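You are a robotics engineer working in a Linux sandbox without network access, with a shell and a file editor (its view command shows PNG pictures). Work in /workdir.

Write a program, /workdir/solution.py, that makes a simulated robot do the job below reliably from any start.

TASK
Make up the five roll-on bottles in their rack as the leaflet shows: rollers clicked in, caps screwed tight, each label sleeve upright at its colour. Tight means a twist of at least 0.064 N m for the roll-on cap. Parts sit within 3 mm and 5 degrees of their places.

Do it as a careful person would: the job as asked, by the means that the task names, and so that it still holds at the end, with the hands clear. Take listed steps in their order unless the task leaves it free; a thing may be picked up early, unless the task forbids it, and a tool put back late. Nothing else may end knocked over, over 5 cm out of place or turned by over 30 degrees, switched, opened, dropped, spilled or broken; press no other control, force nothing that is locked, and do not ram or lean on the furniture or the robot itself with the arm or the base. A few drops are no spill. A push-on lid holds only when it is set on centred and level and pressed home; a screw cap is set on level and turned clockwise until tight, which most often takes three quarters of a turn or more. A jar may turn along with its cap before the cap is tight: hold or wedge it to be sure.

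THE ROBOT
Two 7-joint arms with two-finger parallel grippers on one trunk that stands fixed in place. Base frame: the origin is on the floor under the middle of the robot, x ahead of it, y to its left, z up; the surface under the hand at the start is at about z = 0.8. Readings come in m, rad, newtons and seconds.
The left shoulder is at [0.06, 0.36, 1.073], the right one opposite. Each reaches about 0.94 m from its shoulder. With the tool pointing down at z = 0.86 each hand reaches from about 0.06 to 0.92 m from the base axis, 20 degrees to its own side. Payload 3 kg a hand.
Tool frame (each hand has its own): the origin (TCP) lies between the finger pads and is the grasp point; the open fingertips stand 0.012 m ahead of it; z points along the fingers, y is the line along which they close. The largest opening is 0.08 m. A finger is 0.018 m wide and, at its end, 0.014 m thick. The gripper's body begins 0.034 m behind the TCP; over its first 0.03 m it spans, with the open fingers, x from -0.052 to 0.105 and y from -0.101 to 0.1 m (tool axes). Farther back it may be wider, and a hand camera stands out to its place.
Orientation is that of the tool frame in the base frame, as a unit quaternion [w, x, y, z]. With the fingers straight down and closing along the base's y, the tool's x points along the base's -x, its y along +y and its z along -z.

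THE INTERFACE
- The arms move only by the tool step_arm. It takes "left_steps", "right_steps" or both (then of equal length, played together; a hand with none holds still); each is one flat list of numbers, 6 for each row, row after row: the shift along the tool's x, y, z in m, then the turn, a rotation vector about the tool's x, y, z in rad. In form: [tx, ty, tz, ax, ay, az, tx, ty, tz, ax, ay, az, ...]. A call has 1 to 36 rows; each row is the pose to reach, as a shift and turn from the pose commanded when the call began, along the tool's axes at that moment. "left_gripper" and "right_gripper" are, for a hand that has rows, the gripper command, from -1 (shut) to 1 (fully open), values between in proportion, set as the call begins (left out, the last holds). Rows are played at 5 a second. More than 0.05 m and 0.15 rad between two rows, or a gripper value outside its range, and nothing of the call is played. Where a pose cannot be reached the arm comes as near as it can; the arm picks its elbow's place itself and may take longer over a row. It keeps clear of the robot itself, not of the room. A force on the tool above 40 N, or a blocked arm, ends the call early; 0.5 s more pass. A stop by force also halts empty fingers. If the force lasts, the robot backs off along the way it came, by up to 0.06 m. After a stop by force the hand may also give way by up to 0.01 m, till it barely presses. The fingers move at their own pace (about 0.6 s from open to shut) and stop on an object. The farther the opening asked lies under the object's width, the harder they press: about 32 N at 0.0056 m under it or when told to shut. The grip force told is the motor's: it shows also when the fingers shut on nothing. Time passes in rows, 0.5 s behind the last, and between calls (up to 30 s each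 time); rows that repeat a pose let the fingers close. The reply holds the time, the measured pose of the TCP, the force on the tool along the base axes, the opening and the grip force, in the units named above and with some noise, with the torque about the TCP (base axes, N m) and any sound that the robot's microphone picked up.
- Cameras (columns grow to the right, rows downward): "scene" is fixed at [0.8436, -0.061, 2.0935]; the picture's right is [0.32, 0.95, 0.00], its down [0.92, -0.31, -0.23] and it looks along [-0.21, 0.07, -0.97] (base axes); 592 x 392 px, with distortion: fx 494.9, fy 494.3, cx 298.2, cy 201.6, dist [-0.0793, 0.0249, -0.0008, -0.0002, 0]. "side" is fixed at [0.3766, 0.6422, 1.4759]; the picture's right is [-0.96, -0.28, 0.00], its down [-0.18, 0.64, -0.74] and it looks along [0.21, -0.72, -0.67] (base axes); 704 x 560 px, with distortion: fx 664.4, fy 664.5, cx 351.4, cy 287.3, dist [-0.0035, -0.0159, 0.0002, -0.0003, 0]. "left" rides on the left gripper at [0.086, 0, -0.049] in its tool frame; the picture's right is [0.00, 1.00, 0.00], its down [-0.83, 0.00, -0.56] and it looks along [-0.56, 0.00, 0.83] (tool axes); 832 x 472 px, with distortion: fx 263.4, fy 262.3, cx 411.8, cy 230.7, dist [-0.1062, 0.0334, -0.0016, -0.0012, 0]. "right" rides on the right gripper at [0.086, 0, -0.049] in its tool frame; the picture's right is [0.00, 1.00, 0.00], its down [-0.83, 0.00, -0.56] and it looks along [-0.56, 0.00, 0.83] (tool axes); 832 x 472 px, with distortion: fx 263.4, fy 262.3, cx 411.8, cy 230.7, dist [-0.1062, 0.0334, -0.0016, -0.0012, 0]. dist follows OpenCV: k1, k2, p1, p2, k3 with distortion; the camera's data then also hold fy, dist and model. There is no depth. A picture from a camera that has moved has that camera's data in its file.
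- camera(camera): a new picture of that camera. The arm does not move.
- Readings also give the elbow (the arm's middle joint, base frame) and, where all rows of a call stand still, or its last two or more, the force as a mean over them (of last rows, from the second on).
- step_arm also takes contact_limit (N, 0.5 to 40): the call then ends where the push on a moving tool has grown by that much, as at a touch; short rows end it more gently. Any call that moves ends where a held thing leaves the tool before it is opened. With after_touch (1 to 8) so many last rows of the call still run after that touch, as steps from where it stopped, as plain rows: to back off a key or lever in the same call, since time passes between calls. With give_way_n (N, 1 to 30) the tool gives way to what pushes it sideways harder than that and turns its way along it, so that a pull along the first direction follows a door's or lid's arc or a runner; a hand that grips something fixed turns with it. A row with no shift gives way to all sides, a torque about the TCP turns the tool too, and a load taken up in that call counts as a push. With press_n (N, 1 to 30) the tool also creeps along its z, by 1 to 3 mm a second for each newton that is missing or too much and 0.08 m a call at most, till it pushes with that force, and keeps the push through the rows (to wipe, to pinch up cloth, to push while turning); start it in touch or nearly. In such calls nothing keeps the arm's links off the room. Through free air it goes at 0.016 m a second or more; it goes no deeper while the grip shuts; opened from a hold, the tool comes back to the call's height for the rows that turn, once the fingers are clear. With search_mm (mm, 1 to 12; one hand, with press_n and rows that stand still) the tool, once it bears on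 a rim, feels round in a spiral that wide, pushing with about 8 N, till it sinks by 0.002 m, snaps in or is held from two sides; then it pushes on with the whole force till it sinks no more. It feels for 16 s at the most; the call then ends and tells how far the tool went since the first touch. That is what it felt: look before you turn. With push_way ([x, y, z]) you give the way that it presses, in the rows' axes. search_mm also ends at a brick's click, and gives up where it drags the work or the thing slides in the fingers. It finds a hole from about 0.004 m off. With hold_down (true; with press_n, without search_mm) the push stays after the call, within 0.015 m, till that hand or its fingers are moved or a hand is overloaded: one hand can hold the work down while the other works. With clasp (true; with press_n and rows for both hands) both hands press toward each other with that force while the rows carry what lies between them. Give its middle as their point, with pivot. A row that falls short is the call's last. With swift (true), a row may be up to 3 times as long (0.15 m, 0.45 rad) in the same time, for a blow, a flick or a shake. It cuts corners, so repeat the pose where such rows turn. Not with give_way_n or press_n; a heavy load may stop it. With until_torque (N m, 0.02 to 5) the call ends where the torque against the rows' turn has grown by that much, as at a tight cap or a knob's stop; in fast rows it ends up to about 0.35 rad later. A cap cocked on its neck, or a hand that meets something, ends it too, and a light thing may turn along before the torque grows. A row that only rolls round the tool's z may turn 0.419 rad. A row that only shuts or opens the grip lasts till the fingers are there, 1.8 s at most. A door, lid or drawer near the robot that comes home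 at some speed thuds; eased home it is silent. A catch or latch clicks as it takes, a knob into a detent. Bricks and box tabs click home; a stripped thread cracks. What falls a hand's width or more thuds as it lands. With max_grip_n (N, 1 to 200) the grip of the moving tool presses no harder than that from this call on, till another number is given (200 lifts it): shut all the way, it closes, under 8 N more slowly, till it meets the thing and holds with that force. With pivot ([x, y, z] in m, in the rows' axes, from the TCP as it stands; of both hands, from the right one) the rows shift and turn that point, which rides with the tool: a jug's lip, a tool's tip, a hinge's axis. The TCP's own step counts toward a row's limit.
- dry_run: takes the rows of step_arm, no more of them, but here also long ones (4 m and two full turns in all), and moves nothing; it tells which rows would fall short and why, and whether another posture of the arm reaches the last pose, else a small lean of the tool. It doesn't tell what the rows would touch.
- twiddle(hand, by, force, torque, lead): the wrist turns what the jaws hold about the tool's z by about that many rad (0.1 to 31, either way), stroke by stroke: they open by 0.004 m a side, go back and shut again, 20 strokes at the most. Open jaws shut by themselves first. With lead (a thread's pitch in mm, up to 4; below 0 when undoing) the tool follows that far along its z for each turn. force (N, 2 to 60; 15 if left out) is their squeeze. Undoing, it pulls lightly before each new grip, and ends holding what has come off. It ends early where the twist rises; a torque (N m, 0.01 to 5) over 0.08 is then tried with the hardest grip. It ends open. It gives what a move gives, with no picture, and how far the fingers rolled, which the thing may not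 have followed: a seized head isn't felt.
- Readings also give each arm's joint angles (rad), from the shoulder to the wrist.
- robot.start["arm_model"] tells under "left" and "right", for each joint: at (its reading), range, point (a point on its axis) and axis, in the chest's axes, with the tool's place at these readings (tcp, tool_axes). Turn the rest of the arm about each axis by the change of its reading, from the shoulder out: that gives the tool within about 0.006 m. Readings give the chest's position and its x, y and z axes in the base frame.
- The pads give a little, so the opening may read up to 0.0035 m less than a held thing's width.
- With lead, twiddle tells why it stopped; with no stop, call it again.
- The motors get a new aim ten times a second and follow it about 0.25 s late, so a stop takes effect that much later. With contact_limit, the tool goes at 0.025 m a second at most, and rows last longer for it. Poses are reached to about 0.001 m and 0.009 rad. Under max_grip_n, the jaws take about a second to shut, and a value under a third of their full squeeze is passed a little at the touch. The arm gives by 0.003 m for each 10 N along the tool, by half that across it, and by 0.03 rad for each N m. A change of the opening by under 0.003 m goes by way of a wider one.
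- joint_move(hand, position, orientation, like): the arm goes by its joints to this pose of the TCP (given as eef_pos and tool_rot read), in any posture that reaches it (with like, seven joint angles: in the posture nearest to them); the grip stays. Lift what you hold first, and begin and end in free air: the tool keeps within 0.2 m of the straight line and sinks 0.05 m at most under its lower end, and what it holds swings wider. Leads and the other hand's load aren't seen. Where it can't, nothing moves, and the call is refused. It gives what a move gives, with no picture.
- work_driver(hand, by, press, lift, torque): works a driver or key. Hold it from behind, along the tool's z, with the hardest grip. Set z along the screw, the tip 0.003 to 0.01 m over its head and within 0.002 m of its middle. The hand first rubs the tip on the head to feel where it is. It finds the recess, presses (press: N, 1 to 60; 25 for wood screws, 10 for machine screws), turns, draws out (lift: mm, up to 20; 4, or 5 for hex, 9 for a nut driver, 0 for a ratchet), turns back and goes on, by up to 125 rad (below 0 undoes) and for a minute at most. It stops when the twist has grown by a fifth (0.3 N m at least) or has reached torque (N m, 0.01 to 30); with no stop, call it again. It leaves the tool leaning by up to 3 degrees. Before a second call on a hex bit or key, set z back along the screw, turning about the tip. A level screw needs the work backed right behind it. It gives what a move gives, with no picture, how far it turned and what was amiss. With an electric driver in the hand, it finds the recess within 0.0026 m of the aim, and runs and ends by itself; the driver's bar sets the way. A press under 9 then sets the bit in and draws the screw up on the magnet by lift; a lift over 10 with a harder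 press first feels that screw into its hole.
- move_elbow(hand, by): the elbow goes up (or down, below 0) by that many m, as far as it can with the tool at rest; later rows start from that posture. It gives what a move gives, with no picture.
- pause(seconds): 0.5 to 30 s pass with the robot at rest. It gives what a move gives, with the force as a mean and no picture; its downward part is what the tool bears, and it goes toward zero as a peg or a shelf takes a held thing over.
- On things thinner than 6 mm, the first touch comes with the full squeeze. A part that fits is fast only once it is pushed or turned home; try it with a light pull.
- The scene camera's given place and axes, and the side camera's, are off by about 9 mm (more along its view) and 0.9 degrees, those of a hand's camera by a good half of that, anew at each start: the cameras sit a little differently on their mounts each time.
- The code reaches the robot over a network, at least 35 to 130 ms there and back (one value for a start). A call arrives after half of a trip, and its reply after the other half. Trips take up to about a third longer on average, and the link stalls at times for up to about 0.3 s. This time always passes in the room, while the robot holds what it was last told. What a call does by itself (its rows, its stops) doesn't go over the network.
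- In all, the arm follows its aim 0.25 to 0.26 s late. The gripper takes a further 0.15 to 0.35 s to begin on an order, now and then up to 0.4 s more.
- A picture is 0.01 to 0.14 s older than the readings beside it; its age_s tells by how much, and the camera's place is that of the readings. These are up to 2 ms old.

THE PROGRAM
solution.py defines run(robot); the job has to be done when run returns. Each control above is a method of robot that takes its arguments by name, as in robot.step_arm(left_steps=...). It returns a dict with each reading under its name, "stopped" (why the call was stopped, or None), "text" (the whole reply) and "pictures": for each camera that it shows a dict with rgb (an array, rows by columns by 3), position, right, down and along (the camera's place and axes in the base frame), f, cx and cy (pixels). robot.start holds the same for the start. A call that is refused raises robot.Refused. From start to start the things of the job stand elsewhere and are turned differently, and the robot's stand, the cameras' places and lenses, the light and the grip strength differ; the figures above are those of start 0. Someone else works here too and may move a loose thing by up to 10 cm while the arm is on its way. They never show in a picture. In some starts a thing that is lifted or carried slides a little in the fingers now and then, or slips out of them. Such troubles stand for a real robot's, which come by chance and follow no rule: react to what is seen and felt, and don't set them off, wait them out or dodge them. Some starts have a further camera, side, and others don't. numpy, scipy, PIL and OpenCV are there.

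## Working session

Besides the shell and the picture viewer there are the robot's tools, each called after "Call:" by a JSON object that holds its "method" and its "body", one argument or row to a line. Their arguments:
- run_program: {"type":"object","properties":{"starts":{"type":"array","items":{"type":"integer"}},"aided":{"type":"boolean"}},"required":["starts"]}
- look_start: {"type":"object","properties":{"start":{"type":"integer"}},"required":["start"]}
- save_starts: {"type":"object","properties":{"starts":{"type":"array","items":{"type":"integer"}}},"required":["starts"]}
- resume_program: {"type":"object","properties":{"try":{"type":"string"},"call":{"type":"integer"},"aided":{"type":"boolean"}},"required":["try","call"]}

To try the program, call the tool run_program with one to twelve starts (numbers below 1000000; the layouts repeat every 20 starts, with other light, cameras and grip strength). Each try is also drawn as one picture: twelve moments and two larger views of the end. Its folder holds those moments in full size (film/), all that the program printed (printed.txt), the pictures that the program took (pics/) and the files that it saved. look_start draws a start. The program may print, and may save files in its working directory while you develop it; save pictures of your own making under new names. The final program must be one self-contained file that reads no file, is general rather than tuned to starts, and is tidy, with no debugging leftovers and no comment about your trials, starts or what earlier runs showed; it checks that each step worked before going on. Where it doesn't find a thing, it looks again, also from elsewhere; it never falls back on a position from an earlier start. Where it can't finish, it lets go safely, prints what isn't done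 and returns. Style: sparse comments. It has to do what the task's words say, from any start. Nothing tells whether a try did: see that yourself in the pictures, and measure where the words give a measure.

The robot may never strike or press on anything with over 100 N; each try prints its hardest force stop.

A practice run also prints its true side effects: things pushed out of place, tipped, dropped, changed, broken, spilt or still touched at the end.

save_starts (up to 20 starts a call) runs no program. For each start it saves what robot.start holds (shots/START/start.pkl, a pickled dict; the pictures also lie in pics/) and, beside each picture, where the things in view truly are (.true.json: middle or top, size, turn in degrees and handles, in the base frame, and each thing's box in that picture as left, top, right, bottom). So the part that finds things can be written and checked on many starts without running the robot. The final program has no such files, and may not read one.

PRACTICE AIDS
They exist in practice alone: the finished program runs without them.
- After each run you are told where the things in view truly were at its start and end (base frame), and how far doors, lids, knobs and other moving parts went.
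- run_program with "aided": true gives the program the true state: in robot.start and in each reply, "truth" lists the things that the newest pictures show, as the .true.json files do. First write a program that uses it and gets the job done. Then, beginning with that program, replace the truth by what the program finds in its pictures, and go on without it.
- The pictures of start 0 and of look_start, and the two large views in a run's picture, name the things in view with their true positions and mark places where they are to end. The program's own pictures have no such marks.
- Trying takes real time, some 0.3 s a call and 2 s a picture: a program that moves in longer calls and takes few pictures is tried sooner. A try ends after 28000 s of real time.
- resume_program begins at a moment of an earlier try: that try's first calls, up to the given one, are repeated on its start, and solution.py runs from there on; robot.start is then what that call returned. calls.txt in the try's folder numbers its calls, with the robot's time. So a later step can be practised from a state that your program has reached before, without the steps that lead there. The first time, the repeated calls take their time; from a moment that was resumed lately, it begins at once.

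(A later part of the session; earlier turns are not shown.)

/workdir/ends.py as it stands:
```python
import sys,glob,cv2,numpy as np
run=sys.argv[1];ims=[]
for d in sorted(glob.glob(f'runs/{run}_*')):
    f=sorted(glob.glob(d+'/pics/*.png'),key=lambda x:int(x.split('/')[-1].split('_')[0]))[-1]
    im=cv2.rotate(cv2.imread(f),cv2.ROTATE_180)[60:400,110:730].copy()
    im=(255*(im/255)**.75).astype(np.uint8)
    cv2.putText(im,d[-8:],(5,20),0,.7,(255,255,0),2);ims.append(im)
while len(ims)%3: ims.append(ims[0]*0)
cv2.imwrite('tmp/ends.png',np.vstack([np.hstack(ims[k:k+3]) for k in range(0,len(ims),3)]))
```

```bash
cd /workdir && sed -n 1000,1520p solution.py
```

```text
    return [grasp_of(kind, 0.63, 0.72 * shape.height, (-5.5, 0, 8.2))] + across + by_ends


class Job:
    def __init__(self, robot):
        self.hands = [Hand(robot, "left"), Hand(robot, "right")]
        self.active, self.bench = self.hands[0], None
        self.surveys, self.just_surveyed = -1, True

    @property
    def table(self):
        return self.bench.table if self.bench else TABLE_ABOUT

    def other(self, hand):
        return self.hands[hand is self.hands[0]]

    def safe_height(self, hand, lean=0.0):
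        hanging = max(TIP, hand.load.surface()[:, 2].max()) if hand.load else TIP
        tallest = MOUTHS["sleeve"] if self.bench and any(self.bench.placed) else SHAPES["bottle"].height
        return self.table + tallest + 15 * MM + hanging + 0.03 * max(abs(hand.pose.lean), abs(lean))

    def rise(self, hand):
        if hand.place[2] < self.safe_height(hand) - 5 * MM:
            hand.go(hand.pose.at_height(self.safe_height(hand)))

    def cross(self, hand, goal, gap=None):
        """Go up, across and gently down to the goal."""
        start, safe = hand.pose, self.safe_height(hand, goal.lean)
        ends = [pose.at_height(max(safe, pose.place[2])) for pose in (start, goal)]
        straightened = [Pose(end.place, end.yaw) for end in ends if abs(end.lean) > 0.4]
        hand.go(ends[0], *straightened, ends[1], gap=gap)
        if goal.place[2] < safe and hand.lower(goal, step=5 * MM):
            raise Setback(f"something is in the {hand.name} hand's way")

    def park(self, hand):
        if np.linalg.norm(hand.place - hand.home.place) > 0.02:
            self.cross(hand, hand.home)

    def travel(self, hand, goal, gap=None):
        self.park(self.other(hand))
        self.active = hand
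        self.cross(hand, goal, gap)

    def look_from(self, hand, place, yaw=0.0, lean=0.0):
        self.travel(hand, hand.within_reach(Pose(np.array(place), yaw, lean)), None if hand.load else WIDE)
        return hand.look()

    def sweep(self, hand):
        x, z, yaw = SWEEPS[self.surveys % len(SWEEPS)]
        return [self.look_from(hand, [x, hand.side * y, self.table + z], hand.side * yaw) for y in (0.35, 0.21, 0.07)]

    def feel_rack(self, hand, rack):
        """Touch the rack's top with the shut fingers to learn its height."""
        spot = min(rack.world([[-0.09, 0, 0], [0.09, 0, 0]]), key=lambda point: apart(point, hand.shoulder))
        self.travel(hand, Pose(spot + UP * (TIP + 0.02)), 0)
        touched = hand.lower(Pose(spot + UP * (TIP - 0.02)))
        if not touched:
            raise Setback("the rack is not where it was seen")
        return Rack(at(rack.top, hand.place[2] - TIP), rack.yaw)

    def get_bearings(self):
        """Find the rack, calibrate both hand cameras on it and take stock of the table."""
        views, close_views, height = [], [], None
        self.surveys += 1
        for hand in self.hands:
            hand.mount = np.zeros(6)
            sweep = self.sweep(hand)
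            rack = search_rack(sweep, height or TABLE_ABOUT + RACK_HEIGHT)
            if rack is None:
                raise Setback("the rack is not in sight")
            if height is None:
                rack = self.feel_rack(hand, rack)
                height = rack.top[2]
            close = [self.look_from(hand, rack.top + shift, yaw, lean) for shift, yaw, lean in CALIBRATION_VIEWS]
            rack = calibrate(close + sweep[-1:], rack)
            if rack is None:
                raise Setback("the views of the rack do not agree")
            views, close_views = views + sweep, close_views + close
        self.bench = Bench(rack, close_views)
        self.bench.find_parts(views, fallen_too=False)
        if self.bench.missing():
            self.survey()

    def view_rack(self, hand):
        return self.look_from(hand, self.bench.rack.top + [-0.03, 0.04 * hand.side, 0.14], 0, -0.15)

    def survey(self):
        self.surveys += 1
        views = []
        for hand in [self.active] if self.active.load else [self.active, self.other(self.active)]:
            views += self.sweep(hand) + [self.view_rack(hand)]
        required(self.bench.find_rack(views), "the rack is not in sight")
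        self.bench.find_parts(views, fallen_too=True)
        self.bench.review_rack(views)
        self.just_surveyed = True

    def plan(self, hand, load, goal, least=3 * MM, full_rack=None):
        """The roomiest pose that has the load at the goal, with the least margin asked for; or None."""
        obstacles, best, found = self.bench.obstacles(goal, full_rack), -np.inf, None
        for pose in sorted(map(hand.unwound, poses_holding(load, goal)), key=lambda pose: abs(pose.yaw)):
            twist = 3 * MM * abs(pose.yaw)
            if AMPLE_ROOM - twist > best and hand.works_at(pose, least - 6 * MM):
                room = clearance(pose, opening(load), obstacles, self.table)
                worth = min(room, AMPLE_ROOM) - twist - 4 * max(0, 3 * MM - room)
                if room > least and worth > best:
                    best, found = worth, pose
        return found

    def plan_grasp(self, hand, part, least=3 * MM):
        return next((load for load in grasps_for(part) if self.plan(hand, load, part, least)), None)

    def plan_insertion(self, hand, load, step, hole, least=1.5 * MM):
        """The pose in which to let go of a part at its hole; a sleeve slides the last of the way by itself."""
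        seat = self.bench.seated(step, hole)
        poses = (self.plan(hand, load, seat.moved(UP * short), least) for short in RELEASE_SHORT[step])
        return next(filter(None, poses), None)

    def plan_spot(self, hand, load, near, taker, rack=None):
        """A free place to stand the load, or else to lay it, at which the taker can grip it in the best way."""
        rack, obstacles = rack or self.bench.rack, self.bench.obstacles(Part(load.kind, near))
        for spot, axis in product(self.bench.free_spots(near), [UP] if load.axis[2] < -0.7 else HEADINGS):
            goal = resting(load.kind, spot, axis)
            if rack.distance(spot) > 0.04 and taker.reaches(Pose(goal.middle), 0.01) \
                    and goal.distance(obstacles).min() > 5 * MM and self.plan(hand, load, goal, 5 * MM) \
                    and self.plan(taker, grasps_for(goal)[0], goal, 5 * MM, rack):
                return goal
        raise Setback("there is no free spot on the table")

    def vantage(self, hand, part, grip):
        """The pose over a grip, turned aside if a taller neighbour would hide the part from the camera."""
        place = at(grip.place, self.safe_height(hand, grip.lean))
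        poses = [Pose(place, grip.yaw + turn, grip.lean) for turn in (0, 0.6, -0.6, 1.2, -1.2)]
        clear = (pose for pose in poses if hand.reaches(pose, -0.01) and not self.bench.hides(pose.eye, part))
        return next(clear, poses[0])

    def sight(self, hand, part):
        """Look at a loose part from above, note exactly where it is, and make sure of its neighbours."""
        view = hand.look()
        found, match = locate([view], part, self.bench.parts(part))
        if match < (0.45 if apart(found.foot, part.foot) < 2 * MM else 0.65):
            self.bench.loose.remove(part)
            raise Setback(f"the {part.name} is not where it was seen")
        mistaken = self.bench.lies_other_way([view], found)
        found = found.reversed() if mistaken else found
        part.foot, part.axis = found.foot, found.axis
        required(not mistaken, f"the {part.name} lies the other way round")
        if not self.just_surveyed and self.bench.disturbed(view, part.foot):
            raise Setback("things have been moved")
        self.just_surveyed = False

    def pick(self, hand, part, load):
        def aim():
            return required(self.plan(hand, load, part, 0), f"there is no room to grip the {part.name}")

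        self.travel(hand, self.vantage(hand, part, aim()), opening(load))
        self.sight(hand, part)
        pose = aim()
        above = pose.at_height(part.surface()[:, 2].max() + TIP + 8 * MM)
        hand.go(pose.at_height(hand.place[2]), above)
        hand.settle(above, MM)
        if hand.lower(pose, step=4 * MM):
            pose = pose.at_height(hand.place[2] + MM)
        view = hand.look()
        match = locate([view], part, self.bench.parts(part), 3 * MM)[1]
        if match < 0.1 and not self.bench.hides(view.eye, part):
            self.bench.loose.remove(part)
            raise Setback(f"the {part.name} is not between the fingers")
        if pose.to_world(load).foot[2] > part.foot[2] + 5 * MM:
            self.bench.bumps += [hand.place + hand.axes @ [0, side * (hand.gap / 2 + 9 * MM), TIP] for side in (-1, 1)]
            raise Setback(f"something is in the way at the {part.name}")
        if part.kind in HUES and part.standing:
            self.bench.prints.setdefault(part.kind, lettering(view, part))
        hand.settle(pose, 0.5 * MM)
        hand.grip(0)
        hand.load = load.moved((hand.pose.to_tool(part).middle - load.middle) * [1, 0, 1])
        self.bench.loose.remove(part)
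        self.bench.bumps = []
        hand.check_grip()

    def inspect(self, hand):
        """Measure with both cameras how the load sits in the fingers."""
        helper = self.other(hand)
        place = np.array([self.bench.rack.top[0] - 0.11, 0.06 * hand.side, self.safe_height(hand) + 0.01])
        self.travel(hand, Pose(place, -0.8 * hand.side))
        self.cross(helper, Pose(place + [0, -0.19 * hand.side, 0.03], 1.5 * hand.side), WIDE)
        hand.play(np.zeros((1, 6)))
        views = [hand.look(), helper.look()]
        slid, swung = locate_slid(views, hand.carried, hand.axes), locate_swung(views, hand.carried, hand.axes)
        found, match = swung if swung[1] > slid[1] + 0.1 else slid
        if match > 0.55:
            hand.load = hand.pose.to_tool(found)
            hand.load.foot[1] -= hand.load.middle[1]

    def has_room(self, hand, pose, gap, part):
        return hand.reaches(pose, -8 * MM) and clearance(pose, gap, self.bench.obstacles(part), self.table) > 2 * MM

    def open_wide(self, hand, part):
        """A pad can catch on a part, so open as wide as there is room for and give it time to come free."""
        gaps = opening(hand.load or part) + np.array([6.5, 8.5, 12.5, 17.5]) * MM
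        gap = max((gap for gap in gaps if self.has_room(hand, hand.pose, gap, part)), default=gaps[0])
        hand.load = None
        hand.play(np.zeros((10, 6)), gap)

    def set_down(self, hand, goal):
        def aim():
            return required(self.plan(hand, hand.load, goal, MM), f"there is no room to set the {goal.name} down")

        self.travel(hand, aim().shifted(UP * 0.015))
        if not hand.track_load(hand.look()):
            self.inspect(hand)
            self.travel(hand, aim().shifted(UP * 0.015))
        hand.lower(hand.pose.shifted(goal.foot - hand.carried.foot - UP * 3 * MM), 2)
        if hand.carried.foot[2] > goal.foot[2] + 8 * MM:
            raise Setback("the spot is not free")
        self.open_wide(hand, goal)
        self.bench.loose.append(goal)

    def relay(self, hand, part, taker, rack=None):
        load = required(self.plan_grasp(hand, part) or self.plan_grasp(hand, part, 0.5 * MM),
                        f"there is no room to grip the {part.name}")
        goal = self.plan_spot(hand, load, part.foot, taker, rack)
        self.pick(hand, part, load)
        self.set_down(hand, goal)

    def hover(self, hand, step, hole):
        """Bring the load over its hole, allowing for slides and for a moved rack; gives the pose for letting go."""
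        for attempt in range(4):
            pose = required(self.plan_insertion(hand, hand.load, step, hole), f"there is no room to put in the {step}")
            foot = pose.to_world(hand.load).foot
            self.travel(hand, pose.shifted(UP * (self.table + MOUTHS[step] + 0.018 - foot[2])))
            view = hand.look()
            required(self.bench.find_rack([view]), "the rack is not in sight")
            if not hand.track_load(view) and attempt == 0:
                self.inspect(hand)
            elif apart(self.bench.rack.hole(hole), foot) < 4 * MM:
                return pose.shifted(at(self.bench.rack.hole(hole), foot[2]) - pose.to_world(hand.load).foot)
        raise Setback("the rack keeps moving")

    def insert(self, hand, step, hole):
        mouth = self.table + MOUTHS[step]
        for nudges in (NUDGES[[0, 0]], NUDGES):
            pose = self.hover(hand, step, hole)
            bottom = pose.to_world(hand.load).foot
            for nudge in nudges:
                aim = pose.shifted(bottom + spin(pose.yaw) @ nudge - pose.to_world(hand.load).foot)
                entry = aim.shifted(UP * (mouth + 2.5 * MM - bottom[2]))
                if not hand.lower(entry):
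                    hand.settle(entry)
                    touched = hand.lower(aim.shifted(UP * (0 if step == "sleeve" else -5 * MM)))
                    required(touched or step in ("bottle", "sleeve"), f"nothing bears the {step}")
                if hand.carried.foot[2] > bottom[2] + 2.5 * MM:
                    hand.track_load(hand.look())
                if hand.carried.foot[2] < bottom[2] + 3.5 * MM:
                    return
                hand.go(hand.pose.shifted(UP * max(3 * MM, mouth + 5 * MM - hand.carried.foot[2])))
            self.inspect(hand)
        raise Setback(f"the {step} does not go in")

    def press_top(self, hand, seat, force):
        """Press on a part with the shut fingers; gives how far it stands proud of its seat."""
        home = Pose(seat.along(seat.shape.height + TIP), hand.pose.yaw)
        hand.go(hand.pose.at_height(home.place[2] + 0.014), home.shifted(UP * 0.014))
        hand.grip(0)
        hand.lower(home.shifted(UP * -(6 + force) * MM), force)
        required(hand.place[2] > home.place[2] - 2.5 * MM, f"the {seat.name} is not in its place")
        return hand.place[2] - home.place[2]

    def click_roller(self, hand, seat):
        for force in (12, 22, 32):
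            proud = self.press_top(hand, seat, force)
            if (proud < 1.2 * MM and "snap" in hand.sounds) or (proud < 0.8 * MM and force > 20):
                return
        raise Setback("the roller does not click in")

    def turn_cap(self, hand, seat, proud, angle):
        """Turn the cap in strokes, pressing so that the bottle stays put; tells whether the twist rose."""
        def free(yaw):
            return self.has_room(hand, Pose(seat.along(CAP_GRIP), yaw), opening(seat), seat)

        way, total, stopped = np.sign(angle), 0.0, None
        first, last = (side * 0.1 * next((k for k in range(17) if not free(side * 0.1 * (k + 1))), 17)
                       for side in (way, -way))
        required(abs(first - last) > 0.5, "there is no room to turn the cap")
        while abs(total) < abs(angle) and not stopped:
            start = Pose(seat.along(CAP_GRIP + np.clip(proud - MM - CAP_LEAD * total, 0, CAP_TRAVEL)), first)
            if abs(hand.gap - opening(seat)) > 2 * MM:
                hand.grip(opening(seat))
            if hand.place[2] > start.place[2] + 8 * MM:
                required(not hand.lower(Pose(start.place, hand.pose.yaw)), "the fingers miss the cap")
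            hand.go(start)
            hand.settle(start, 0.45 * MM)
            hand.grip(0)
            required(hand.gap > seat.shape.radius * 1.7, "the cap is not on its bottle")
            stroke = first - last - 0.2 * way
            press = CAP_PRESS * (1.3 if way < 0 else 1 if proud - CAP_LEAD * (total + stroke) < 1.5 * MM else 0.5)
            stopped = hand.twist(stroke, 0.2, press, CAP_TORQUE * (2 - way))
            if way > 0 and "torque" in (stopped or ""):
                stopped = hand.twist(np.clip(hand.pose.yaw - last, 0.2, 0.4), 0.05, CAP_PRESS, CAP_TORQUE)
            total += first - hand.pose.yaw
            if hand.place[2] < start.place[2] - CAP_LEAD * (first - hand.pose.yaw) - 3.5 * MM:
                self.free_cap(hand, seat)
        self.open_wide(hand, seat)
        return "torque" in (stopped or "")

    def free_cap(self, hand, seat):
        """The rim of a cap that has slid up between the pads can lodge behind one: push the open fingers past it."""
        def free(yaw):
            return all(self.has_room(hand, Pose(seat.along(2 * MM), yaw - turn), gap, seat) for turn in (0, 0.2))

        gap = opening(seat) + 8 * MM
        yaw = min(filter(free, np.arange(-1.5, 1.6, 0.1)), key=lambda yaw: abs(yaw - hand.pose.yaw), default=0.7)
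        hand.grip(opening(seat))
        hand.go(Pose(hand.place, yaw))
        hand.grip(gap)
        hand.twist(0.2, 0.03, 29, 1)
        hand.go(Pose(seat.along(CAP_GRIP), hand.pose.yaw))

    def tighten_cap(self, hand, hole, just_placed):
        seat = self.bench.seated("cap", hole)
        proud = CAP_TRAVEL if just_placed else self.press_top(hand, seat, 3)
        if not just_placed:
            self.look_at_hole(hand, hole)
            if proud > CAP_DOWN:
                self.turn_cap(hand, seat, proud, min(proud - CAP_TRAVEL, 0) / CAP_LEAD - 2)
                self.look_at_hole(hand, hole)
                seat, proud = self.bench.seated("cap", hole), CAP_TRAVEL
        required(self.turn_cap(hand, seat, proud, proud / CAP_LEAD + 2 * np.pi), "the cap does not come tight")
        required(self.press_top(hand, seat, 3) < CAP_DOWN, "the cap has seized before it is down")

    def look_at_hole(self, hand, hole):
        self.travel(hand, Pose(at(self.bench.rack.hole(hole), self.safe_height(hand))), 0.05)
        view = hand.look()
        required(self.bench.find_rack([view]), "the rack is not in sight")
        return view

    def finish(self, hand, step, hole, just_placed=False):
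        """Make a placed part fast and see that it sits right."""
        if not just_placed:
            hand.sounds = ""
            self.look_at_hole(hand, hole)
        seat = self.bench.seated(step, hole)
        if step == "roller":
            self.click_roller(hand, seat)
        elif step == "cap":
            self.tighten_cap(hand, hole, just_placed)
        elif step == "bottle" and not just_placed:
            required(self.press_top(hand, seat, 4) < 2.5 * MM, "the bottle does not go down")
        elif step == "sleeve" and not just_placed:
            rim = Pose(seat.along(seat.shape.height + TIP), required(self.plan_insertion(
                hand, grasp_of(seat.kind), step, hole), "there is no room to push the sleeve down").yaw)
            self.travel(hand, rim.shifted(UP * 0.05), 2 * SHAPES["cap"].radius + 2 * MM)
            hand.settle(rim.shifted(UP * 0.047))
            hand.lower(rim, 6)
        match = self.bench.seat_match([self.look_at_hole(hand, hole)], step, hole)
        felt = step in ("roller", "cap") or (step == "bottle" and not just_placed)
        required(match > (0.17 if felt else 0.4), f"the {seat.name} does not look right")
        self.bench.finished.add((step, hole))

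    def install(self, hand, part, load, step, hole):
        self.pick(hand, part, load)
        hand.sounds = ""
        self.insert(hand, step, hole)
        hand.release()
        self.bench.note_placed(step, hole)
        self.finish(hand, step, hole, just_placed=True)

    def serves(self, hand, rack, hole, spare=0.0):
        return hand.works_at(Pose(rack.hole(hole) + UP * 0.06), spare)

    def in_reach(self, rack, spare):
        return all(any(self.serves(hand, rack, hole, spare) for hand in self.hands)
                   and self.bench.leaflet.distance(rack.hole(hole)) > 0.03 + spare for hole in HOLES)

    def pull_rack(self, cramped=()):
        """Slide the rack the least distance that brings every hole within reach and gives the cramped parts room."""
        bench = self.bench
        shifts = sorted(grid((-0.06, -0.04), (0, 0.04), 2 * MM, 0).reshape(-1, 3), key=np.linalg.norm)
        goals = (Rack(bench.rack.top + shift, bench.rack.yaw) for shift in shifts)
        goals = (goal for goal in goals if all(goal.distance(part.middle) > 0.045 for part in cramped))
        goal = required(next((goal for goal in goals if self.in_reach(goal, 0.01)), None), "the rack is out of reach")
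        if self.relay_any(self.shut_in_by(goal), goal):
            return

        def hold(hole):
            if hole % 1:
                return Pose(bench.rack.hole(hole) + UP * 3 * MM, wrap(2 * bench.rack.yaw + np.pi) / 2)
            return Pose(bench.rack.hole(hole) + UP * (0.062 if "cap" in bench.placed[hole] else 0.04), 0.3)

        # Pinch the wood between two holes, or else take hold of a bottle that stands in one.
        holds = [hole for hole in (2, 1, 3, 0, 4) if bench.placed[hole]] or [1.5, 2.5, 0.5, 3.5]
        hole, hand = required(next(((hole, hand) for hole in holds for hand in self.hands
                                    if hand.reaches(hold(hole), -4 * MM)), None), "the rack is out of reach")
        gap, lift = (HOLE_PITCH - 14 * MM, UP * 0.013) if hole % 1 else (opening(grasp_of("bottle")), UP * 0.035)
        self.travel(hand, hold(hole).shifted(UP * 0.05), gap)
        bench.find_rack([hand.look()])
        if apart(hold(hole).place, hand.place) > 5 * MM:
            raise Setback("the rack has been moved")
        hand.go(hold(hole).shifted(lift))
        hand.settle(hold(hole).shifted(lift))
        if hand.lower(hold(hole)):
            raise Setback("the fingers miss their hold on the rack")
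        hand.grip(0)
        hand.follow(hand.pose.way_to(hold(hole).shifted(goal.top - bench.rack.top), 4 * MM, 0.1), contact_limit=15)
        hand.grip(gap)
        self.rise(hand)
        bench.rack = goal
        bench.find_rack([hand.look()])

    def relay_any(self, parts, rack=None):
        """Move the first of these parts that can be gripped to a free spot; tells whether there was one."""
        for least, part in product((3 * MM, 0.5 * MM), parts):
            for hand in sorted(self.hands, key=lambda hand: apart(hand.shoulder, part.foot)):
                if self.plan_grasp(hand, part, least):
                    self.relay(hand, part, hand, rack)
                    return True
        return False

    def shut_in_by(self, rack):
        """The loose parts that are in this rack's way, or could not be gripped once it is full."""
        def free(part):
            return part.kind == "bottle" or any(self.plan(hand, load, part, 3 * MM, rack)
                                                for load in grasps_for(part)[:3] for hand in self.hands)

        return [part for part in self.bench.loose if rack.distance(part.middle) < 0.09 and (
            not free(part) or (rack is not self.bench.rack and rack.distance(part.surface()).min() < 6 * MM))]

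    def takers(self, hole):
        hands = [hand for hand in self.hands if self.serves(hand, self.bench.rack, hole)]
        return sorted(hands, key=lambda hand: apart(hand.shoulder, self.bench.rack.hole(hole)))

    def advance(self, step):
        """Put one more part of this step in its place, or bring one to the hand that can."""
        bench, choices = self.bench, []
        wanted = {hole: bench.seated(step, hole).kind for hole in HOLES if step not in bench.placed[hole]}
        parts = required([part for part in bench.loose if part.kind in wanted.values()], f"a {step} is missing")
        for part in parts:
            grasps = {hand: load for hand in self.hands if (load := self.plan_grasp(hand, part))}
            for hole in [hole for hole, kind in wanted.items() if kind == part.kind]:
                takers = self.takers(hole)
                for (hand, load), taker in product(grasps.items(), takers):
                    cost = 8 * (taker is not hand) + 20 * apart(load.axis, UP) + len(grasps) + len(takers) \
                        + 0.5 * (hand is not self.active) + apart(taker.shoulder, bench.rack.hole(hole)) \
                        - apart(self.other(hand).shoulder, part.foot)
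                    choices.append((cost, hand, part, load, taker, hole))
        if not choices:
            bench.bumps = []
            crowd = [other for other in bench.loose if apart(other.middle, parts[0].middle) < 0.06]
            if not self.relay_any(crowd):
                required(bench.rack.distance(parts[0].middle) < 0.04, f"a {step} is out of reach")
                self.pull_rack(parts[:1])
            return
        _, hand, part, load, taker, hole = min(choices, key=lambda choice: choice[0])
        if taker is hand and (load.axis[2] == -1 or self.plan_insertion(hand, load, step, hole, 3 * MM)):
            self.install(hand, part, load, step, hole)
        else:
            self.relay(hand, part, taker if part.standing else hand)

    def act(self):
        bench, to_do = self.bench, self.bench.to_do()
        step = to_do[0][0] if to_do else None
        unfinished = [hole for hole in HOLES if (step, hole) in to_do and step in bench.placed[hole]]
        if not to_do:
            self.survey()
        elif not self.in_reach(bench.rack, 0 if any(bench.placed) else 6 * MM):
            self.pull_rack()
        elif unfinished:
            self.finish(self.takers(unfinished[0])[0], step, unfinished[0])
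        elif step != "bottle" or not self.relay_any(self.shut_in_by(bench.rack)):
            self.advance(step)

    def recover(self):
        """Look at the table afresh and put down what is still in the hand."""
        hand = self.active
        if hand.load is None and hand.gap > 5 * MM:
            hand.grip(hand.gap + 4 * MM)
        self.survey()
        if hand.load:
            self.set_down(hand, self.plan_spot(hand, hand.load, hand.place, hand))
            self.survey()

    def persist(self, action, remaining):
        """Repeat the action until nothing remains, recovering from setbacks for as long as there is progress."""
        least, failures, upset = remaining(), 0, False
        while remaining() and failures < PATIENCE:
            try:
                if upset and self.bench:
                    self.recover()
                upset = False
                action()
                failures += 0.25
            except (Setback, ValueError) as setback:
                print(f"Setback: {setback}.")
                upset, failures = True, failures + 1
            if remaining() < least:
                least, failures = remaining(), 0

    def withdraw(self):
        """Put down whatever is still held and take the hands clear."""
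        for hand in (self.other(self.active), self.active):
            with suppress(Setback):
                if hand.load:
                    hand.lower(hand.pose.at_height(self.table + TIP))
                    hand.release()
            with suppress(Setback):
                self.park(hand)

    def work(self):
        self.persist(self.get_bearings, lambda: self.bench is None)
        if self.bench:
            self.persist(self.act, lambda: len(self.bench.to_do()) or not self.just_surveyed)
        self.withdraw()
        if self.bench is None:
            print("Not done: the rack was not found, so no bottle is made up.")
        elif self.bench.to_do():
            print("Not done:", ", ".join(f"{step} at {self.bench.colours[hole]}" for step, hole in self.bench.to_do()))
        else:
            print("All five bottles are made up.")


def run(robot):
    Job(robot).work()
```

Call:
{"method": "run_program", "body": {
  "starts": [210,211,212,213,214,215,216,217,218,219]
}}

```text
start 210: the program ran to its end; ended at 1438 s after 809 calls; force stops 0; side effects: none; picture: runs/033_start210/film.png
truly, at the start (base frame, m): bottle rack middle [0.775, 0.052, 0.814], turned -94.0 degrees; roll-on bottle middle [0.633, 0.305, 0.834], turned -106.0 degrees; purple label sleeve middle [0.669, -0.022, 0.813], turned -89.0 degrees; roll-on bottle middle [0.639, 0.255, 0.834], turned -120.0 degrees; green label sleeve middle [0.698, 0.166, 0.813], turned 166.0 degrees; roll-on bottle middle [0.663, 0.364, 0.834], turned 118.0 degrees; yellow label sleeve middle [0.682, -0.075, 0.813], turned -103.0 degrees; roll-on bottle middle [0.805, 0.229, 0.834], turned -13.0 degrees; pink label sleeve middle [0.659, 0.028, 0.813], turned -101.0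 degrees; roll-on bottle middle [0.701, 0.287, 0.834], turned 41.0 degrees; blue label sleeve middle [0.688, 0.096, 0.813], turned -91.0 degrees; roller insert middle [0.763, 0.282, 0.812], turned -18.0 degrees; roll-on cap middle [0.596, -0.098, 0.816], turned -123.0 degrees; roller insert middle [0.635, 0.11, 0.812], turned 114.0 degrees; roll-on cap middle [0.674, -0.259, 0.816], turned -47.0 degrees; roller insert middle [0.567, 0.175, 0.812], turned 24.0 degrees
truly, at the end (base frame, m): bottle rack middle [0.757, 0.06, 0.814], turned -95.0 degrees; roll-on bottle middle [0.765, 0.059, 0.842], turned -41.0 degrees; purple label sleeve middle [0.773, 0.158, 0.841], turned -11.0 degrees; roll-on bottle middle [0.761, 0.01, 0.842], turned -99.0 degrees; green label sleeve middle [0.77, 0.109, 0.841], turned -140.0 degrees; roll-on bottle middle [0.756, -0.04, 0.842], turned 147.0 degrees; yellow label sleeve middle [0.765, 0.059, 0.841], turned -51.0 degrees; roll-on bottle middle [0.774, 0.159, 0.842], turned -30.0 degrees; pink label sleeve middle [0.761, 0.01, 0.841], turned -47.0 degrees; roll-on bottle middle [0.769, 0.109, 0.842], turned 74.0 degrees; blue label sleeve middle [0.756, -0.04, 0.841], turned -38.0 degrees; roll-on cap middle [0.774, 0.159, 0.881], turned -131.0 degrees; roller insert middle [0.765, 0.059, 0.88], turned 121.0 degrees; roll-on cap middle [0.761, 0.01, 0.881], turned -54.0 degrees; roller insert middle [0.769, 0.109, 0.88], turned 16.0 degrees; roll-on cap middle [0.765, 0.059, 0.881], turned -5.0 degrees
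Setback: the bottle is not where it was seen.
Setback: the roller is not between the fingers.
All five bottles are made up.

start 211: the program ran to its end; ended at 1366 s after 772 calls; force stops 0; side effects: none; picture: runs/033_start211/film.png
truly, at the start (base frame, m): bottle rack middle [0.728, 0.1, 0.814], turned -90.0 degrees; roll-on bottle middle [0.662, 0.146, 0.834], turned 160.0 degrees; purple label sleeve middle [0.632, 0.029, 0.813], turned -112.0 degrees; roll-on bottle middle [0.564, 0.255, 0.834], turned 104.0 degrees; green label sleeve middle [0.636, 0.21, 0.813], turned -112.0 degrees; roll-on bottle middle [0.74, 0.334, 0.834], turned 94.0 degrees; yellow label sleeve middle [0.636, -0.025, 0.813], turned -89.0 degrees; roll-on bottle middle [0.636, 0.301, 0.834], turned -55.0 degrees; pink label sleeve middle [0.627, 0.08, 0.813], turned -91.0 degrees; roll-on bottle middle [0.653, 0.394, 0.834], turned 7.0 degrees; blue label sleeve middle [0.611, 0.139, 0.813], turned 61.0 degrees; roller insert middle [0.582, 0.313, 0.812], turned -136.0 degrees; roll-on cap middle [0.584, -0.044, 0.816], turned -63.0 degrees; roller insert middle [0.523, 0.288, 0.812], turned 176.0 degrees; roll-on cap middle [0.661, -0.317, 0.816], turned 165.0 degrees; roller insert middle [0.513, 0.12, 0.812], turned -121.0 degrees
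truly, at the end (base frame, m): bottle rack middle [0.726, 0.1, 0.814], turned -89.0 degrees; roll-on bottle middle [0.735, 0.0, 0.842], turned 114.0 degrees; purple label sleeve middle [0.733, 0.2, 0.841], turned -127.0 degrees; roll-on bottle middle [0.734, 0.05, 0.842], turned 52.0 degrees; green label sleeve middle [0.734, 0.15, 0.841], turned -153.0 degrees; roll-on bottle middle [0.733, 0.2, 0.842], turned 78.0 degrees; yellow label sleeve middle [0.734, 0.1, 0.841], turned -131.0 degrees; roll-on bottle middle [0.734, 0.1, 0.842], turned -124.0 degrees; pink label sleeve middle [0.734, 0.05, 0.841], turned -127.0 degrees; roll-on bottle middle [0.734, 0.15, 0.842], turned -54.0 degrees; blue label sleeve middle [0.735, 0.001, 0.841], turned 38.0 degrees; roller insert middle [0.733, 0.2, 0.88], turned -152.0 degrees; roll-on cap middle [0.734, 0.15, 0.881], turned -36.0 degrees; roller insert middle [0.734, 0.15, 0.88], turned 150.0 degrees; roll-on cap middle [0.735, 0.0, 0.881], turned 135.0 degrees; roller insert middle [0.734, 0.1, 0.88], turned -154.0 degrees
All five bottles are made up.

start 212: the program ran to its end; ended at 1368 s after 796 calls; force stops 0; side effects: none; picture: runs/033_start212/film.png
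truly, at the start (base frame, m): bottle rack middle [0.728, 0.067, 0.814], turned -90.0 degrees; roll-on bottle middle [0.628, 0.358, 0.834], turned -5.0 degrees; purple label sleeve middle [0.613, -0.031, 0.813], turned -31.0 degrees; roll-on bottle middle [0.686, 0.375, 0.834], turned -103.0 degrees; green label sleeve middle [0.595, 0.226, 0.813], turned 27.0 degrees; roll-on bottle middle [0.655, 0.156, 0.834], turned 172.0 degrees; yellow label sleeve middle [0.652, -0.108, 0.813], turned -65.0 degrees; roll-on bottle middle [0.703, 0.248, 0.834], turned -81.0 degrees; pink label sleeve middle [0.653, 0.029, 0.813], turned -115.0 degrees; roll-on bottle middle [0.592, 0.313, 0.834], turned -119.0 degrees; blue label sleeve middle [0.625, 0.087, 0.813], turned -42.0 degrees; roller insert middle [0.513, -0.039, 0.812], turned 59.0 degrees; roll-on cap middle [0.569, -0.221, 0.816], turned 105.0 degrees; roller insert middle [0.678, -0.162, 0.812], turned -87.0 degrees; roll-on cap middle [0.645, -0.364, 0.816], turned 0.0 degrees; roller insert middle [0.568, -0.059, 0.812], turned 19.0 degrees
truly, at the end (base frame, m): bottle rack middle [0.73, 0.066, 0.814], turned -90.0 degrees; roll-on bottle middle [0.737, 0.116, 0.842], turned 9.0 degrees; purple label sleeve middle [0.737, 0.166, 0.841], turned -19.0 degrees; roll-on bottle middle [0.737, 0.166, 0.842], turned -113.0 degrees; green label sleeve middle [0.737, 0.115, 0.841], turned 63.0 degrees; roll-on bottle middle [0.738, -0.034, 0.842], turned -174.0 degrees; yellow label sleeve middle [0.738, 0.065, 0.841], turned -29.0 degrees; roll-on bottle middle [0.738, 0.065, 0.842], turned -68.0 degrees; pink label sleeve middle [0.738, 0.016, 0.841], turned -73.0 degrees; roll-on bottle middle [0.738,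 0.016, 0.842], turned -121.0 degrees; blue label sleeve middle [0.738, -0.034, 0.841], turned -78.0 degrees; roller insert middle [0.738, 0.065, 0.88], turned 32.0 degrees; roll-on cap middle [0.737, 0.166, 0.881], turned 101.0 degrees; roller insert middle [0.738, 0.016, 0.88], turned -118.0 degrees; roll-on cap middle [0.738, -0.034, 0.881], turned -14.0 degrees; roller insert middle [0.737, 0.166, 0.88], turned 74.0 degrees
All five bottles are made up.

start 213: the program ran to its end; ended at 1327 s after 794 calls; force stops 0; side effects: none; picture: runs/033_start213/film.png
truly, at the start (base frame, m): bottle rack middle [0.732, 0.056, 0.814], turned -87.0 degrees; roll-on bottle middle [0.541, 0.197, 0.834], turned 115.0 degrees; purple label sleeve middle [0.638, 0.0, 0.813], turned -89.0 degrees; roll-on bottle middle [0.533, 0.318, 0.834], turned 141.0 degrees; green label sleeve middle [0.655, 0.178, 0.813], turned -91.0 degrees; roll-on bottle middle [0.55, 0.255, 0.834], turned 127.0 degrees; yellow label sleeve middle [0.627, -0.071, 0.813], turned -100.0 degrees; roll-on bottle middle [0.726, 0.23, 0.834], turned -21.0 degrees; pink label sleeve middle [0.658, 0.048, 0.813], turned -92.0 degrees; roll-on bottle middle [0.669, 0.286, 0.834], turned 58.0 degrees; blue label sleeve middle [0.635, 0.118, 0.813], turned -76.0 degrees; roller insert middle [0.595, 0.076, 0.812], turned 30.0 degrees; roll-on cap middle [0.581, -0.243, 0.816], turned -85.0 degrees; roller insert middle [0.645, -0.241, 0.812], turned 74.0 degrees; roll-on cap middle [0.602, -0.328, 0.816], turned -34.0 degrees; roller insert middle [0.756, -0.118, 0.812], turned -90.0 degrees
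truly, at the end (base frame, m): bottle rack middle [0.732, 0.057, 0.814], turned -87.0 degrees; roll-on bottle middle [0.745, -0.042, 0.842], turned 66.0 degrees; purple label sleeve middle [0.734, 0.157, 0.841], turned -158.0 degrees; roll-on bottle middle [0.74, 0.057, 0.842], turned 86.0 degrees; green label sleeve middle [0.737, 0.108, 0.841], turned -132.0 degrees; roll-on bottle middle [0.743, 0.008, 0.842], turned 46.0 degrees; yellow label sleeve middle [0.74, 0.057, 0.841], turned -142.0 degrees; roll-on bottle middle [0.734, 0.157, 0.842], turned -32.0 degrees; pink label sleeve middle [0.743, 0.008, 0.841], turned -137.0 degrees; roll-on bottle middle [0.738, 0.108, 0.842], turned 0.0 degrees; blue label sleeve middle [0.745, -0.042, 0.841], turned -117.0 degrees; roller insert middle [0.738, 0.108, 0.88], turned 9.0 degrees; roll-on cap middle [0.74, 0.057, 0.881], turned -135.0 degrees; roller insert middle [0.743, 0.008, 0.88], turned 55.0 degrees; roll-on cap middle [0.745, -0.042, 0.881], turned -39.0 degrees; roller insert middle [0.745, -0.042, 0.88], turned -79.0 degrees
Setback: the roller is not between the fingers.
All five bottles are made up.

start 214: the program ran to its end; ended at 1356 s after 804 calls; force stops 0; side effects: none; picture: runs/033_start214/film.png
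truly, at the start (base frame, m): bottle rack middle [0.716, 0.116, 0.814], turned -88.0 degrees; roll-on bottle middle [0.631, 0.377, 0.834], turned -67.0 degrees; purple label sleeve middle [0.619, 0.069, 0.813], turned -142.0 degrees; roll-on bottle middle [0.545, 0.348, 0.834], turned -76.0 degrees; green label sleeve middle [0.64, 0.26, 0.813], turned 155.0 degrees; roll-on bottle middle [0.593, 0.32, 0.834], turned 67.0 degrees; yellow label sleeve middle [0.676, -0.101, 0.813], turned 148.0 degrees; roll-on bottle middle [0.707, 0.291, 0.834], turned 108.0 degrees; pink label sleeve middle [0.644, 0.128, 0.813], turned -76.0 degrees; roll-on bottle middle [0.713, 0.373, 0.834], turned 53.0 degrees; blue label sleeve middle [0.643, 0.191, 0.813], turned -151.0 degrees; roller insert middle [0.762, 0.307, 0.812], turned 41.0 degrees; roll-on cap middle [0.53, -0.085, 0.816], turned -93.0 degrees; roller insert middle [0.617, 0.011, 0.812], turned -68.0 degrees; roll-on cap middle [0.611, -0.305, 0.816], turned -119.0 degrees; roller insert middle [0.609, 0.435, 0.812], turned -24.0 degrees
truly, at the end (base frame, m): bottle rack middle [0.717, 0.117, 0.814], turned -88.0 degrees; roll-on bottle middle [0.723, 0.217, 0.842], turned -85.0 degrees; purple label sleeve middle [0.723, 0.217, 0.841], turned -82.0 degrees; roll-on bottle middle [0.727, 0.067, 0.842], turned -133.0 degrees; green label sleeve middle [0.724, 0.168, 0.841], turned 100.0 degrees; roll-on bottle middle [0.725, 0.117, 0.842], turned 12.0 degrees; yellow label sleeve middle [0.725, 0.117, 0.841], turned 97.0 degrees; roll-on bottle middle [0.724, 0.167, 0.842], turned 81.0 degrees; pink label sleeve middle [0.726, 0.067, 0.841], turned -131.0 degrees; roll-on bottle middle [0.728, 0.018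, 0.842], turned -85.0 degrees; blue label sleeve middle [0.729, 0.018, 0.841], turned 161.0 degrees; roller insert middle [0.723, 0.217, 0.88], turned 24.0 degrees; roll-on cap middle [0.723, 0.217, 0.881], turned -102.0 degrees; roller insert middle [0.728, 0.018, 0.88], turned -86.0 degrees; roll-on cap middle [0.727, 0.067, 0.881], turned -163.0 degrees; roller insert middle [0.724, 0.167, 0.88], turned -33.0 degrees
Setback: the bottle is not in the fingers.
All five bottles are made up.

start 215: the program ran to its end; ended at 1235 s after 728 calls; force stops 0; side effects: none; picture: runs/033_start215/film.png
truly, at the start (base frame, m): bottle rack middle [0.728, 0.041, 0.814], turned 94.0 degrees; roll-on bottle middle [0.523, 0.168, 0.834], turned -144.0 degrees; purple label sleeve middle [0.636, -0.054, 0.813], turned -98.0 degrees; roll-on bottle middle [0.559, 0.32, 0.834], turned 160.0 degrees; green label sleeve middle [0.628, 0.213, 0.813], turned -18.0 degrees; roll-on bottle middle [0.705, 0.273, 0.834], turned 115.0 degrees; yellow label sleeve middle [0.651, -0.13, 0.813], turned -88.0 degrees; roll-on bottle middle [0.632, 0.149, 0.834], turned -177.0 degrees; pink label sleeve middle [0.624, 0.024, 0.813], turned -105.0 degrees; roll-on bottle middle [0.544, 0.226, 0.834], turned 155.0 degrees; blue label sleeve middle [0.647, 0.084, 0.813], turned 67.0 degrees; roller insert middle [0.592, -0.109, 0.812], turned 13.0 degrees; roll-on cap middle [0.558, -0.214, 0.816], turned 75.0 degrees; roller insert middle [0.603, -0.194, 0.812], turned 100.0 degrees; roll-on cap middle [0.631, -0.343, 0.816], turned 145.0 degrees; roller insert middle [0.511, 0.066, 0.812], turned 129.0 degrees
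truly, at the end (base frame, m): bottle rack middle [0.727, 0.041, 0.814], turned 94.0 degrees; roll-on bottle middle [0.725, -0.059, 0.842], turned 171.0 degrees; purple label sleeve middle [0.725, -0.059, 0.841], turned -148.0 degrees; roll-on bottle middle [0.716, 0.091, 0.842], turned 106.0 degrees; green label sleeve middle [0.722, -0.009, 0.841], turned -71.0 degrees; roll-on bottle middle [0.713, 0.141, 0.842], turned 93.0 degrees; yellow label sleeve middle [0.719, 0.041, 0.841], turned -143.0 degrees; roll-on bottle middle [0.719, 0.041, 0.842], turned 135.0 degrees; pink label sleeve middle [0.716, 0.091, 0.841], turned -165.0 degrees; roll-on bottle middle [0.722, -0.009, 0.842], turned 95.0 degrees; blue label sleeve middle [0.712, 0.141, 0.841], turned 14.0 degrees; roller insert middle [0.719, 0.041, 0.88], turned 1.0 degrees; roll-on cap middle [0.713, 0.141, 0.881], turned 63.0 degrees; roller insert middle [0.722, -0.009, 0.88], turned 82.0 degrees; roll-on cap middle [0.725, -0.059, 0.881], turned 143.0 degrees; roller insert middle [0.716, 0.091, 0.88], turned 117.0 degrees
All five bottles are made up.

start 216: the program ran to its end; ended at 1290 s after 741 calls; force stops 0; side effects: none; picture: runs/033_start216/film.png
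truly, at the start (base frame, m): bottle rack middle [0.782, 0.111, 0.814], turned -93.0 degrees; roll-on bottle middle [0.636, 0.246, 0.834], turned 13.0 degrees; purple label sleeve middle [0.662, 0.028, 0.813], turned -150.0 degrees; roll-on bottle middle [0.688, 0.427, 0.834], turned -51.0 degrees; green label sleeve middle [0.743, 0.293, 0.813], turned -82.0 degrees; roll-on bottle middle [0.693, 0.277, 0.834], turned 29.0 degrees; yellow label sleeve middle [0.66, -0.037, 0.813], turned -93.0 degrees; roll-on bottle middle [0.795, 0.284, 0.834], turned -34.0 degrees; pink label sleeve middle [0.708, 0.22, 0.813], turned -68.0 degrees; roll-on bottle middle [0.68, 0.362, 0.834], turned 179.0 degrees; blue label sleeve middle [0.698, 0.106, 0.813], turned -61.0 degrees; roller insert middle [0.59, 0.304, 0.812], turned -30.0 degrees; roll-on cap middle [0.62, -0.098, 0.816], turned -56.0 degrees; roller insert middle [0.748, 0.346, 0.812], turned 80.0 degrees; roll-on cap middle [0.637, -0.169, 0.816], turned -106.0 degrees; roller insert middle [0.706, -0.268, 0.812], turned 123.0 degrees
truly, at the end (base frame, m): bottle rack middle [0.765, 0.118, 0.814], turned -93.0 degrees; roll-on bottle middle [0.768, 0.018, 0.842], turned 50.0 degrees; purple label sleeve middle [0.779, 0.217, 0.841], turned -103.0 degrees; roll-on bottle middle [0.779, 0.217, 0.842], turned -60.0 degrees; green label sleeve middle [0.776, 0.167, 0.841], turned 1.0 degrees; roll-on bottle middle [0.771, 0.068, 0.842], turned 53.0 degrees; yellow label sleeve middle [0.773, 0.118, 0.841], turned -45.0 degrees; roll-on bottle middle [0.777, 0.167, 0.842], turned -26.0 degrees; pink label sleeve middle [0.771, 0.067, 0.841], turned 29.0 degrees; roll-on bottle middle [0.773, 0.118, 0.842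], turned -150.0 degrees; blue label sleeve middle [0.768, 0.018, 0.841], turned -7.0 degrees; roller insert middle [0.777, 0.167, 0.88], turned -46.0 degrees; roll-on cap middle [0.779, 0.217, 0.881], turned -61.0 degrees; roller insert middle [0.779, 0.217, 0.88], turned 35.0 degrees; roll-on cap middle [0.777, 0.167, 0.881], turned -79.0 degrees; roller insert middle [0.768, 0.018, 0.88], turned 117.0 degrees
All five bottles are made up.

start 217: the program ran to its end; ended at 1304 s after 747 calls; force stops 0; side effects: none; picture: runs/033_start217/film.png
truly, at the start (base frame, m): bottle rack middle [0.778, 0.05, 0.814], turned -90.0 degrees; roll-on bottle middle [0.66, 0.35, 0.834], turned -4.0 degrees; purple label sleeve middle [0.715, -0.047, 0.813], turned 92.0 degrees; roll-on bottle middle [0.589, 0.241, 0.834], turned -37.0 degrees; green label sleeve middle [0.719, 0.283, 0.813], turned -109.0 degrees; roll-on bottle middle [0.649, 0.28, 0.834], turned -110.0 degrees; yellow label sleeve middle [0.722, -0.123, 0.813], turned -81.0 degrees; roll-on bottle middle [0.785, 0.21, 0.834], turned -85.0 degrees; pink label sleeve middle [0.665, 0.036, 0.813], turned -167.0 degrees; roll-on bottle middle [0.745, 0.362, 0.834], turned 123.0 degrees; blue label sleeve middle [0.71, 0.173, 0.813], turned 162.0 degrees; roller insert middle [0.667, -0.119, 0.812], turned -101.0 degrees; roll-on cap middle [0.665, -0.204, 0.816], turned 118.0 degrees; roller insert middle [0.563, -0.048, 0.812], turned -122.0 degrees; roll-on cap middle [0.655, -0.322, 0.816], turned 155.0 degrees; roller insert middle [0.766, 0.291, 0.812], turned 142.0 degrees
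truly, at the end (base frame, m): bottle rack middle [0.756, 0.061, 0.814], turned -90.0 degrees; roll-on bottle middle [0.764, 0.112, 0.842], turned 29.0 degrees; purple label sleeve middle [0.764, 0.161, 0.841], turned 32.0 degrees; roll-on bottle middle [0.763, -0.039, 0.842], turned -12.0 degrees; green label sleeve middle [0.764, 0.112, 0.841], turned -175.0 degrees; roll-on bottle middle [0.763, 0.011, 0.842], turned -164.0 degrees; yellow label sleeve middle [0.764, 0.062, 0.841], turned -147.0 degrees; roll-on bottle middle [0.764, 0.061, 0.842], turned -163.0 degrees; pink label sleeve middle [0.764, 0.011, 0.841], turned 133.0 degrees; roll-on bottle middle [0.764, 0.161, 0.842], turned 118.0 degrees; blue label sleeve middle [0.763, -0.038, 0.841], turned 77.0 degrees; roller insert middle [0.764, 0.061, 0.88], turned -124.0 degrees; roll-on cap middle [0.764, 0.112, 0.881], turned 74.0 degrees; roller insert middle [0.763, 0.011, 0.88], turned -134.0 degrees; roll-on cap middle [0.763, -0.039, 0.881], turned 139.0 degrees; roller insert middle [0.764, 0.161, 0.88], turned 124.0 degrees
All five bottles are made up.

start 218: the program ran to its end; ended at 1424 s after 805 calls; force stops 0; side effects: none; picture: runs/033_start218/film.png
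truly, at the start (base frame, m): bottle rack middle [0.778, 0.0, 0.814], turned -90.0 degrees; roll-on bottle middle [0.621, 0.162, 0.834], turned -70.0 degrees; purple label sleeve middle [0.671, -0.066, 0.813], turned -65.0 degrees; roll-on bottle middle [0.67, 0.183, 0.834], turned -78.0 degrees; green label sleeve middle [0.694, 0.118, 0.813], turned -172.0 degrees; roll-on bottle middle [0.691, 0.314, 0.834], turned 40.0 degrees; yellow label sleeve middle [0.703, -0.142, 0.813], turned -90.0 degrees; roll-on bottle middle [0.739, 0.199, 0.834], turned 160.0 degrees; pink label sleeve middle [0.702, 0.007, 0.813], turned -77.0 degrees; roll-on bottle middle [0.809, 0.255, 0.834], turned 5.0 degrees; blue label sleeve middle [0.707, 0.061, 0.813], turned -81.0 degrees; roller insert middle [0.591, -0.188, 0.812], turned 65.0 degrees; roll-on cap middle [0.652, -0.239, 0.816], turned -89.0 degrees; roller insert middle [0.736, 0.304, 0.812], turned -96.0 degrees; roll-on cap middle [0.618, -0.339, 0.816], turned 155.0 degrees; roller insert middle [0.626, 0.207, 0.812], turned -77.0 degrees
truly, at the end (base frame, m): bottle rack middle [0.754, -0.007, 0.814], turned -90.0 degrees; roll-on bottle middle [0.762, -0.106, 0.842], turned -79.0 degrees; purple label sleeve middle [0.762, 0.094, 0.841], turned -143.0 degrees; roll-on bottle middle [0.762, -0.057, 0.842], turned -34.0 degrees; green label sleeve middle [0.762, 0.044, 0.841], turned 105.0 degrees; roll-on bottle middle [0.762, 0.044, 0.842], turned 54.0 degrees; yellow label sleeve middle [0.763, -0.006, 0.841], turned 173.0 degrees; roll-on bottle middle [0.763, -0.006, 0.842], turned 103.0 degrees; pink label sleeve middle [0.762, -0.057, 0.841], turned -125.0 degrees; roll-on bottle middle [0.763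, 0.094, 0.842], turned -13.0 degrees; blue label sleeve middle [0.762, -0.106, 0.841], turned -170.0 degrees; roller insert middle [0.763, -0.006, 0.88], turned 44.0 degrees; roll-on cap middle [0.763, 0.094, 0.881], turned -100.0 degrees; roller insert middle [0.763, 0.094, 0.88], turned -114.0 degrees; roll-on cap middle [0.762, -0.057, 0.881], turned 103.0 degrees; roller insert middle [0.762, 0.044, 0.88], turned -104.0 degrees
All five bottles are made up.

start 219: the program ran to its end; ended at 1270 s after 759 calls; force stops 0; side effects: none; picture: runs/033_start219/film.png
truly, at the start (base frame, m): bottle rack middle [0.728, 0.1, 0.814], turned -90.0 degrees; roll-on bottle middle [0.623, 0.282, 0.834], turned -88.0 degrees; purple label sleeve middle [0.642, 0.048, 0.813], turned -84.0 degrees; roll-on bottle middle [0.554, 0.354, 0.834], turned 149.0 degrees; green label sleeve middle [0.656, 0.222, 0.813], turned 106.0 degrees; roll-on bottle middle [0.755, 0.298, 0.834], turned 13.0 degrees; yellow label sleeve middle [0.677, -0.086, 0.813], turned -105.0 degrees; roll-on bottle middle [0.65, 0.337, 0.834], turned -125.0 degrees; pink label sleeve middle [0.636, 0.103, 0.813], turned -87.0 degrees; roll-on bottle middle [0.686, 0.39, 0.834], turned 136.0 degrees; blue label sleeve middle [0.606, 0.184, 0.813], turned -80.0 degrees; roller insert middle [0.511, 0.026, 0.812], turned 91.0 degrees; roll-on cap middle [0.549, -0.07, 0.816], turned -33.0 degrees; roller insert middle [0.547, 0.295, 0.812], turned 180.0 degrees; roll-on cap middle [0.608, -0.069, 0.816], turned -20.0 degrees; roller insert middle [0.545, -0.163, 0.812], turned -1.0 degrees
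truly, at the end (base frame, m): bottle rack middle [0.729, 0.098, 0.814], turned -91.0 degrees; roll-on bottle middle [0.736, -0.002, 0.842], turned -146.0 degrees; purple label sleeve middle [0.738, 0.197, 0.841], turned 1.0 degrees; roll-on bottle middle [0.736, 0.047, 0.842], turned 95.0 degrees; green label sleeve middle [0.738, 0.147, 0.841], turned 154.0 degrees; roll-on bottle middle [0.738, 0.147, 0.842], turned -60.0 degrees; yellow label sleeve middle [0.737, 0.098, 0.841], turned -52.0 degrees; roll-on bottle middle [0.737, 0.098, 0.842], turned 174.0 degrees; pink label sleeve middle [0.736, 0.047, 0.841], turned -18.0 degrees; roll-on bottle middle [0.738, 0.198, 0.842], turned 121.0 degrees; blue label sleeve middle [0.736, -0.002, 0.841], turned -127.0 degrees; roller insert middle [0.736, 0.047, 0.88], turned 82.0 degrees; roll-on cap middle [0.738, 0.147, 0.881], turned -66.0 degrees; roller insert middle [0.738, 0.147, 0.88], turned 168.0 degrees; roll-on cap middle [0.738, 0.198, 0.881], turned -28.0 degrees; roller insert middle [0.736, -0.002, 0.88], turned -35.0 degrees
Setback: something is in the way at the roller.
All five bottles are made up.
```

```bash
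cd /workdir && cp solution.py tmp/final_033.py && rm -rf src_v7 && cp -r src src_v7 && python - 033 < ends.py; cat capangle.py; ls runs/033_start210
```

```text
import glob,re,sys,numpy as np
R=[]
for d in sorted(glob.glob('runs/'+sys.argv[1]+'_*')):
    L=open(d+'/out.txt').read().split('\n');cur=None;o=[]
    for l in L:
        if 'INSTALL' in l: cur=[] if ' cap ' in l else None;tot=None
        if cur is None: continue
        if 'stroke' in l: tot=float(l.split()[3])
        if 'proud cap' in l and len(cur)>10:
            k=next(i for i,c in enumerate(cur) if c[2]);rel=lambda c:c[0]-c[1]
            j=max(i for i,c in enumerate(cur) if c[2])
            a=720-((rel(cur[-1])-rel(cur[k-1])+180)%360-180)
            o.append('%d(b%d,last %d)'%(a,(cur[-1][1]-cur[j-1][1]+180)%360-180,(cur[j-1][0]-cur[-1][0])%360));R.append(a);cur=None;continue
        l=l.split('MOVED')[0]
        c=re.search(r' cap\[[^]]*\] y(-?\d+)',l);b=re.search(r'ttle\[[^]]*\] y(-?\d+)',l)
        if c and b: cur.append((int(c.group(1)),int(b.group(1)),'until' in l))
    print(d[5:],*o)
print(np.sort(R))
calls.txt
film
film.png
pics
printed.txt
solution.py
```

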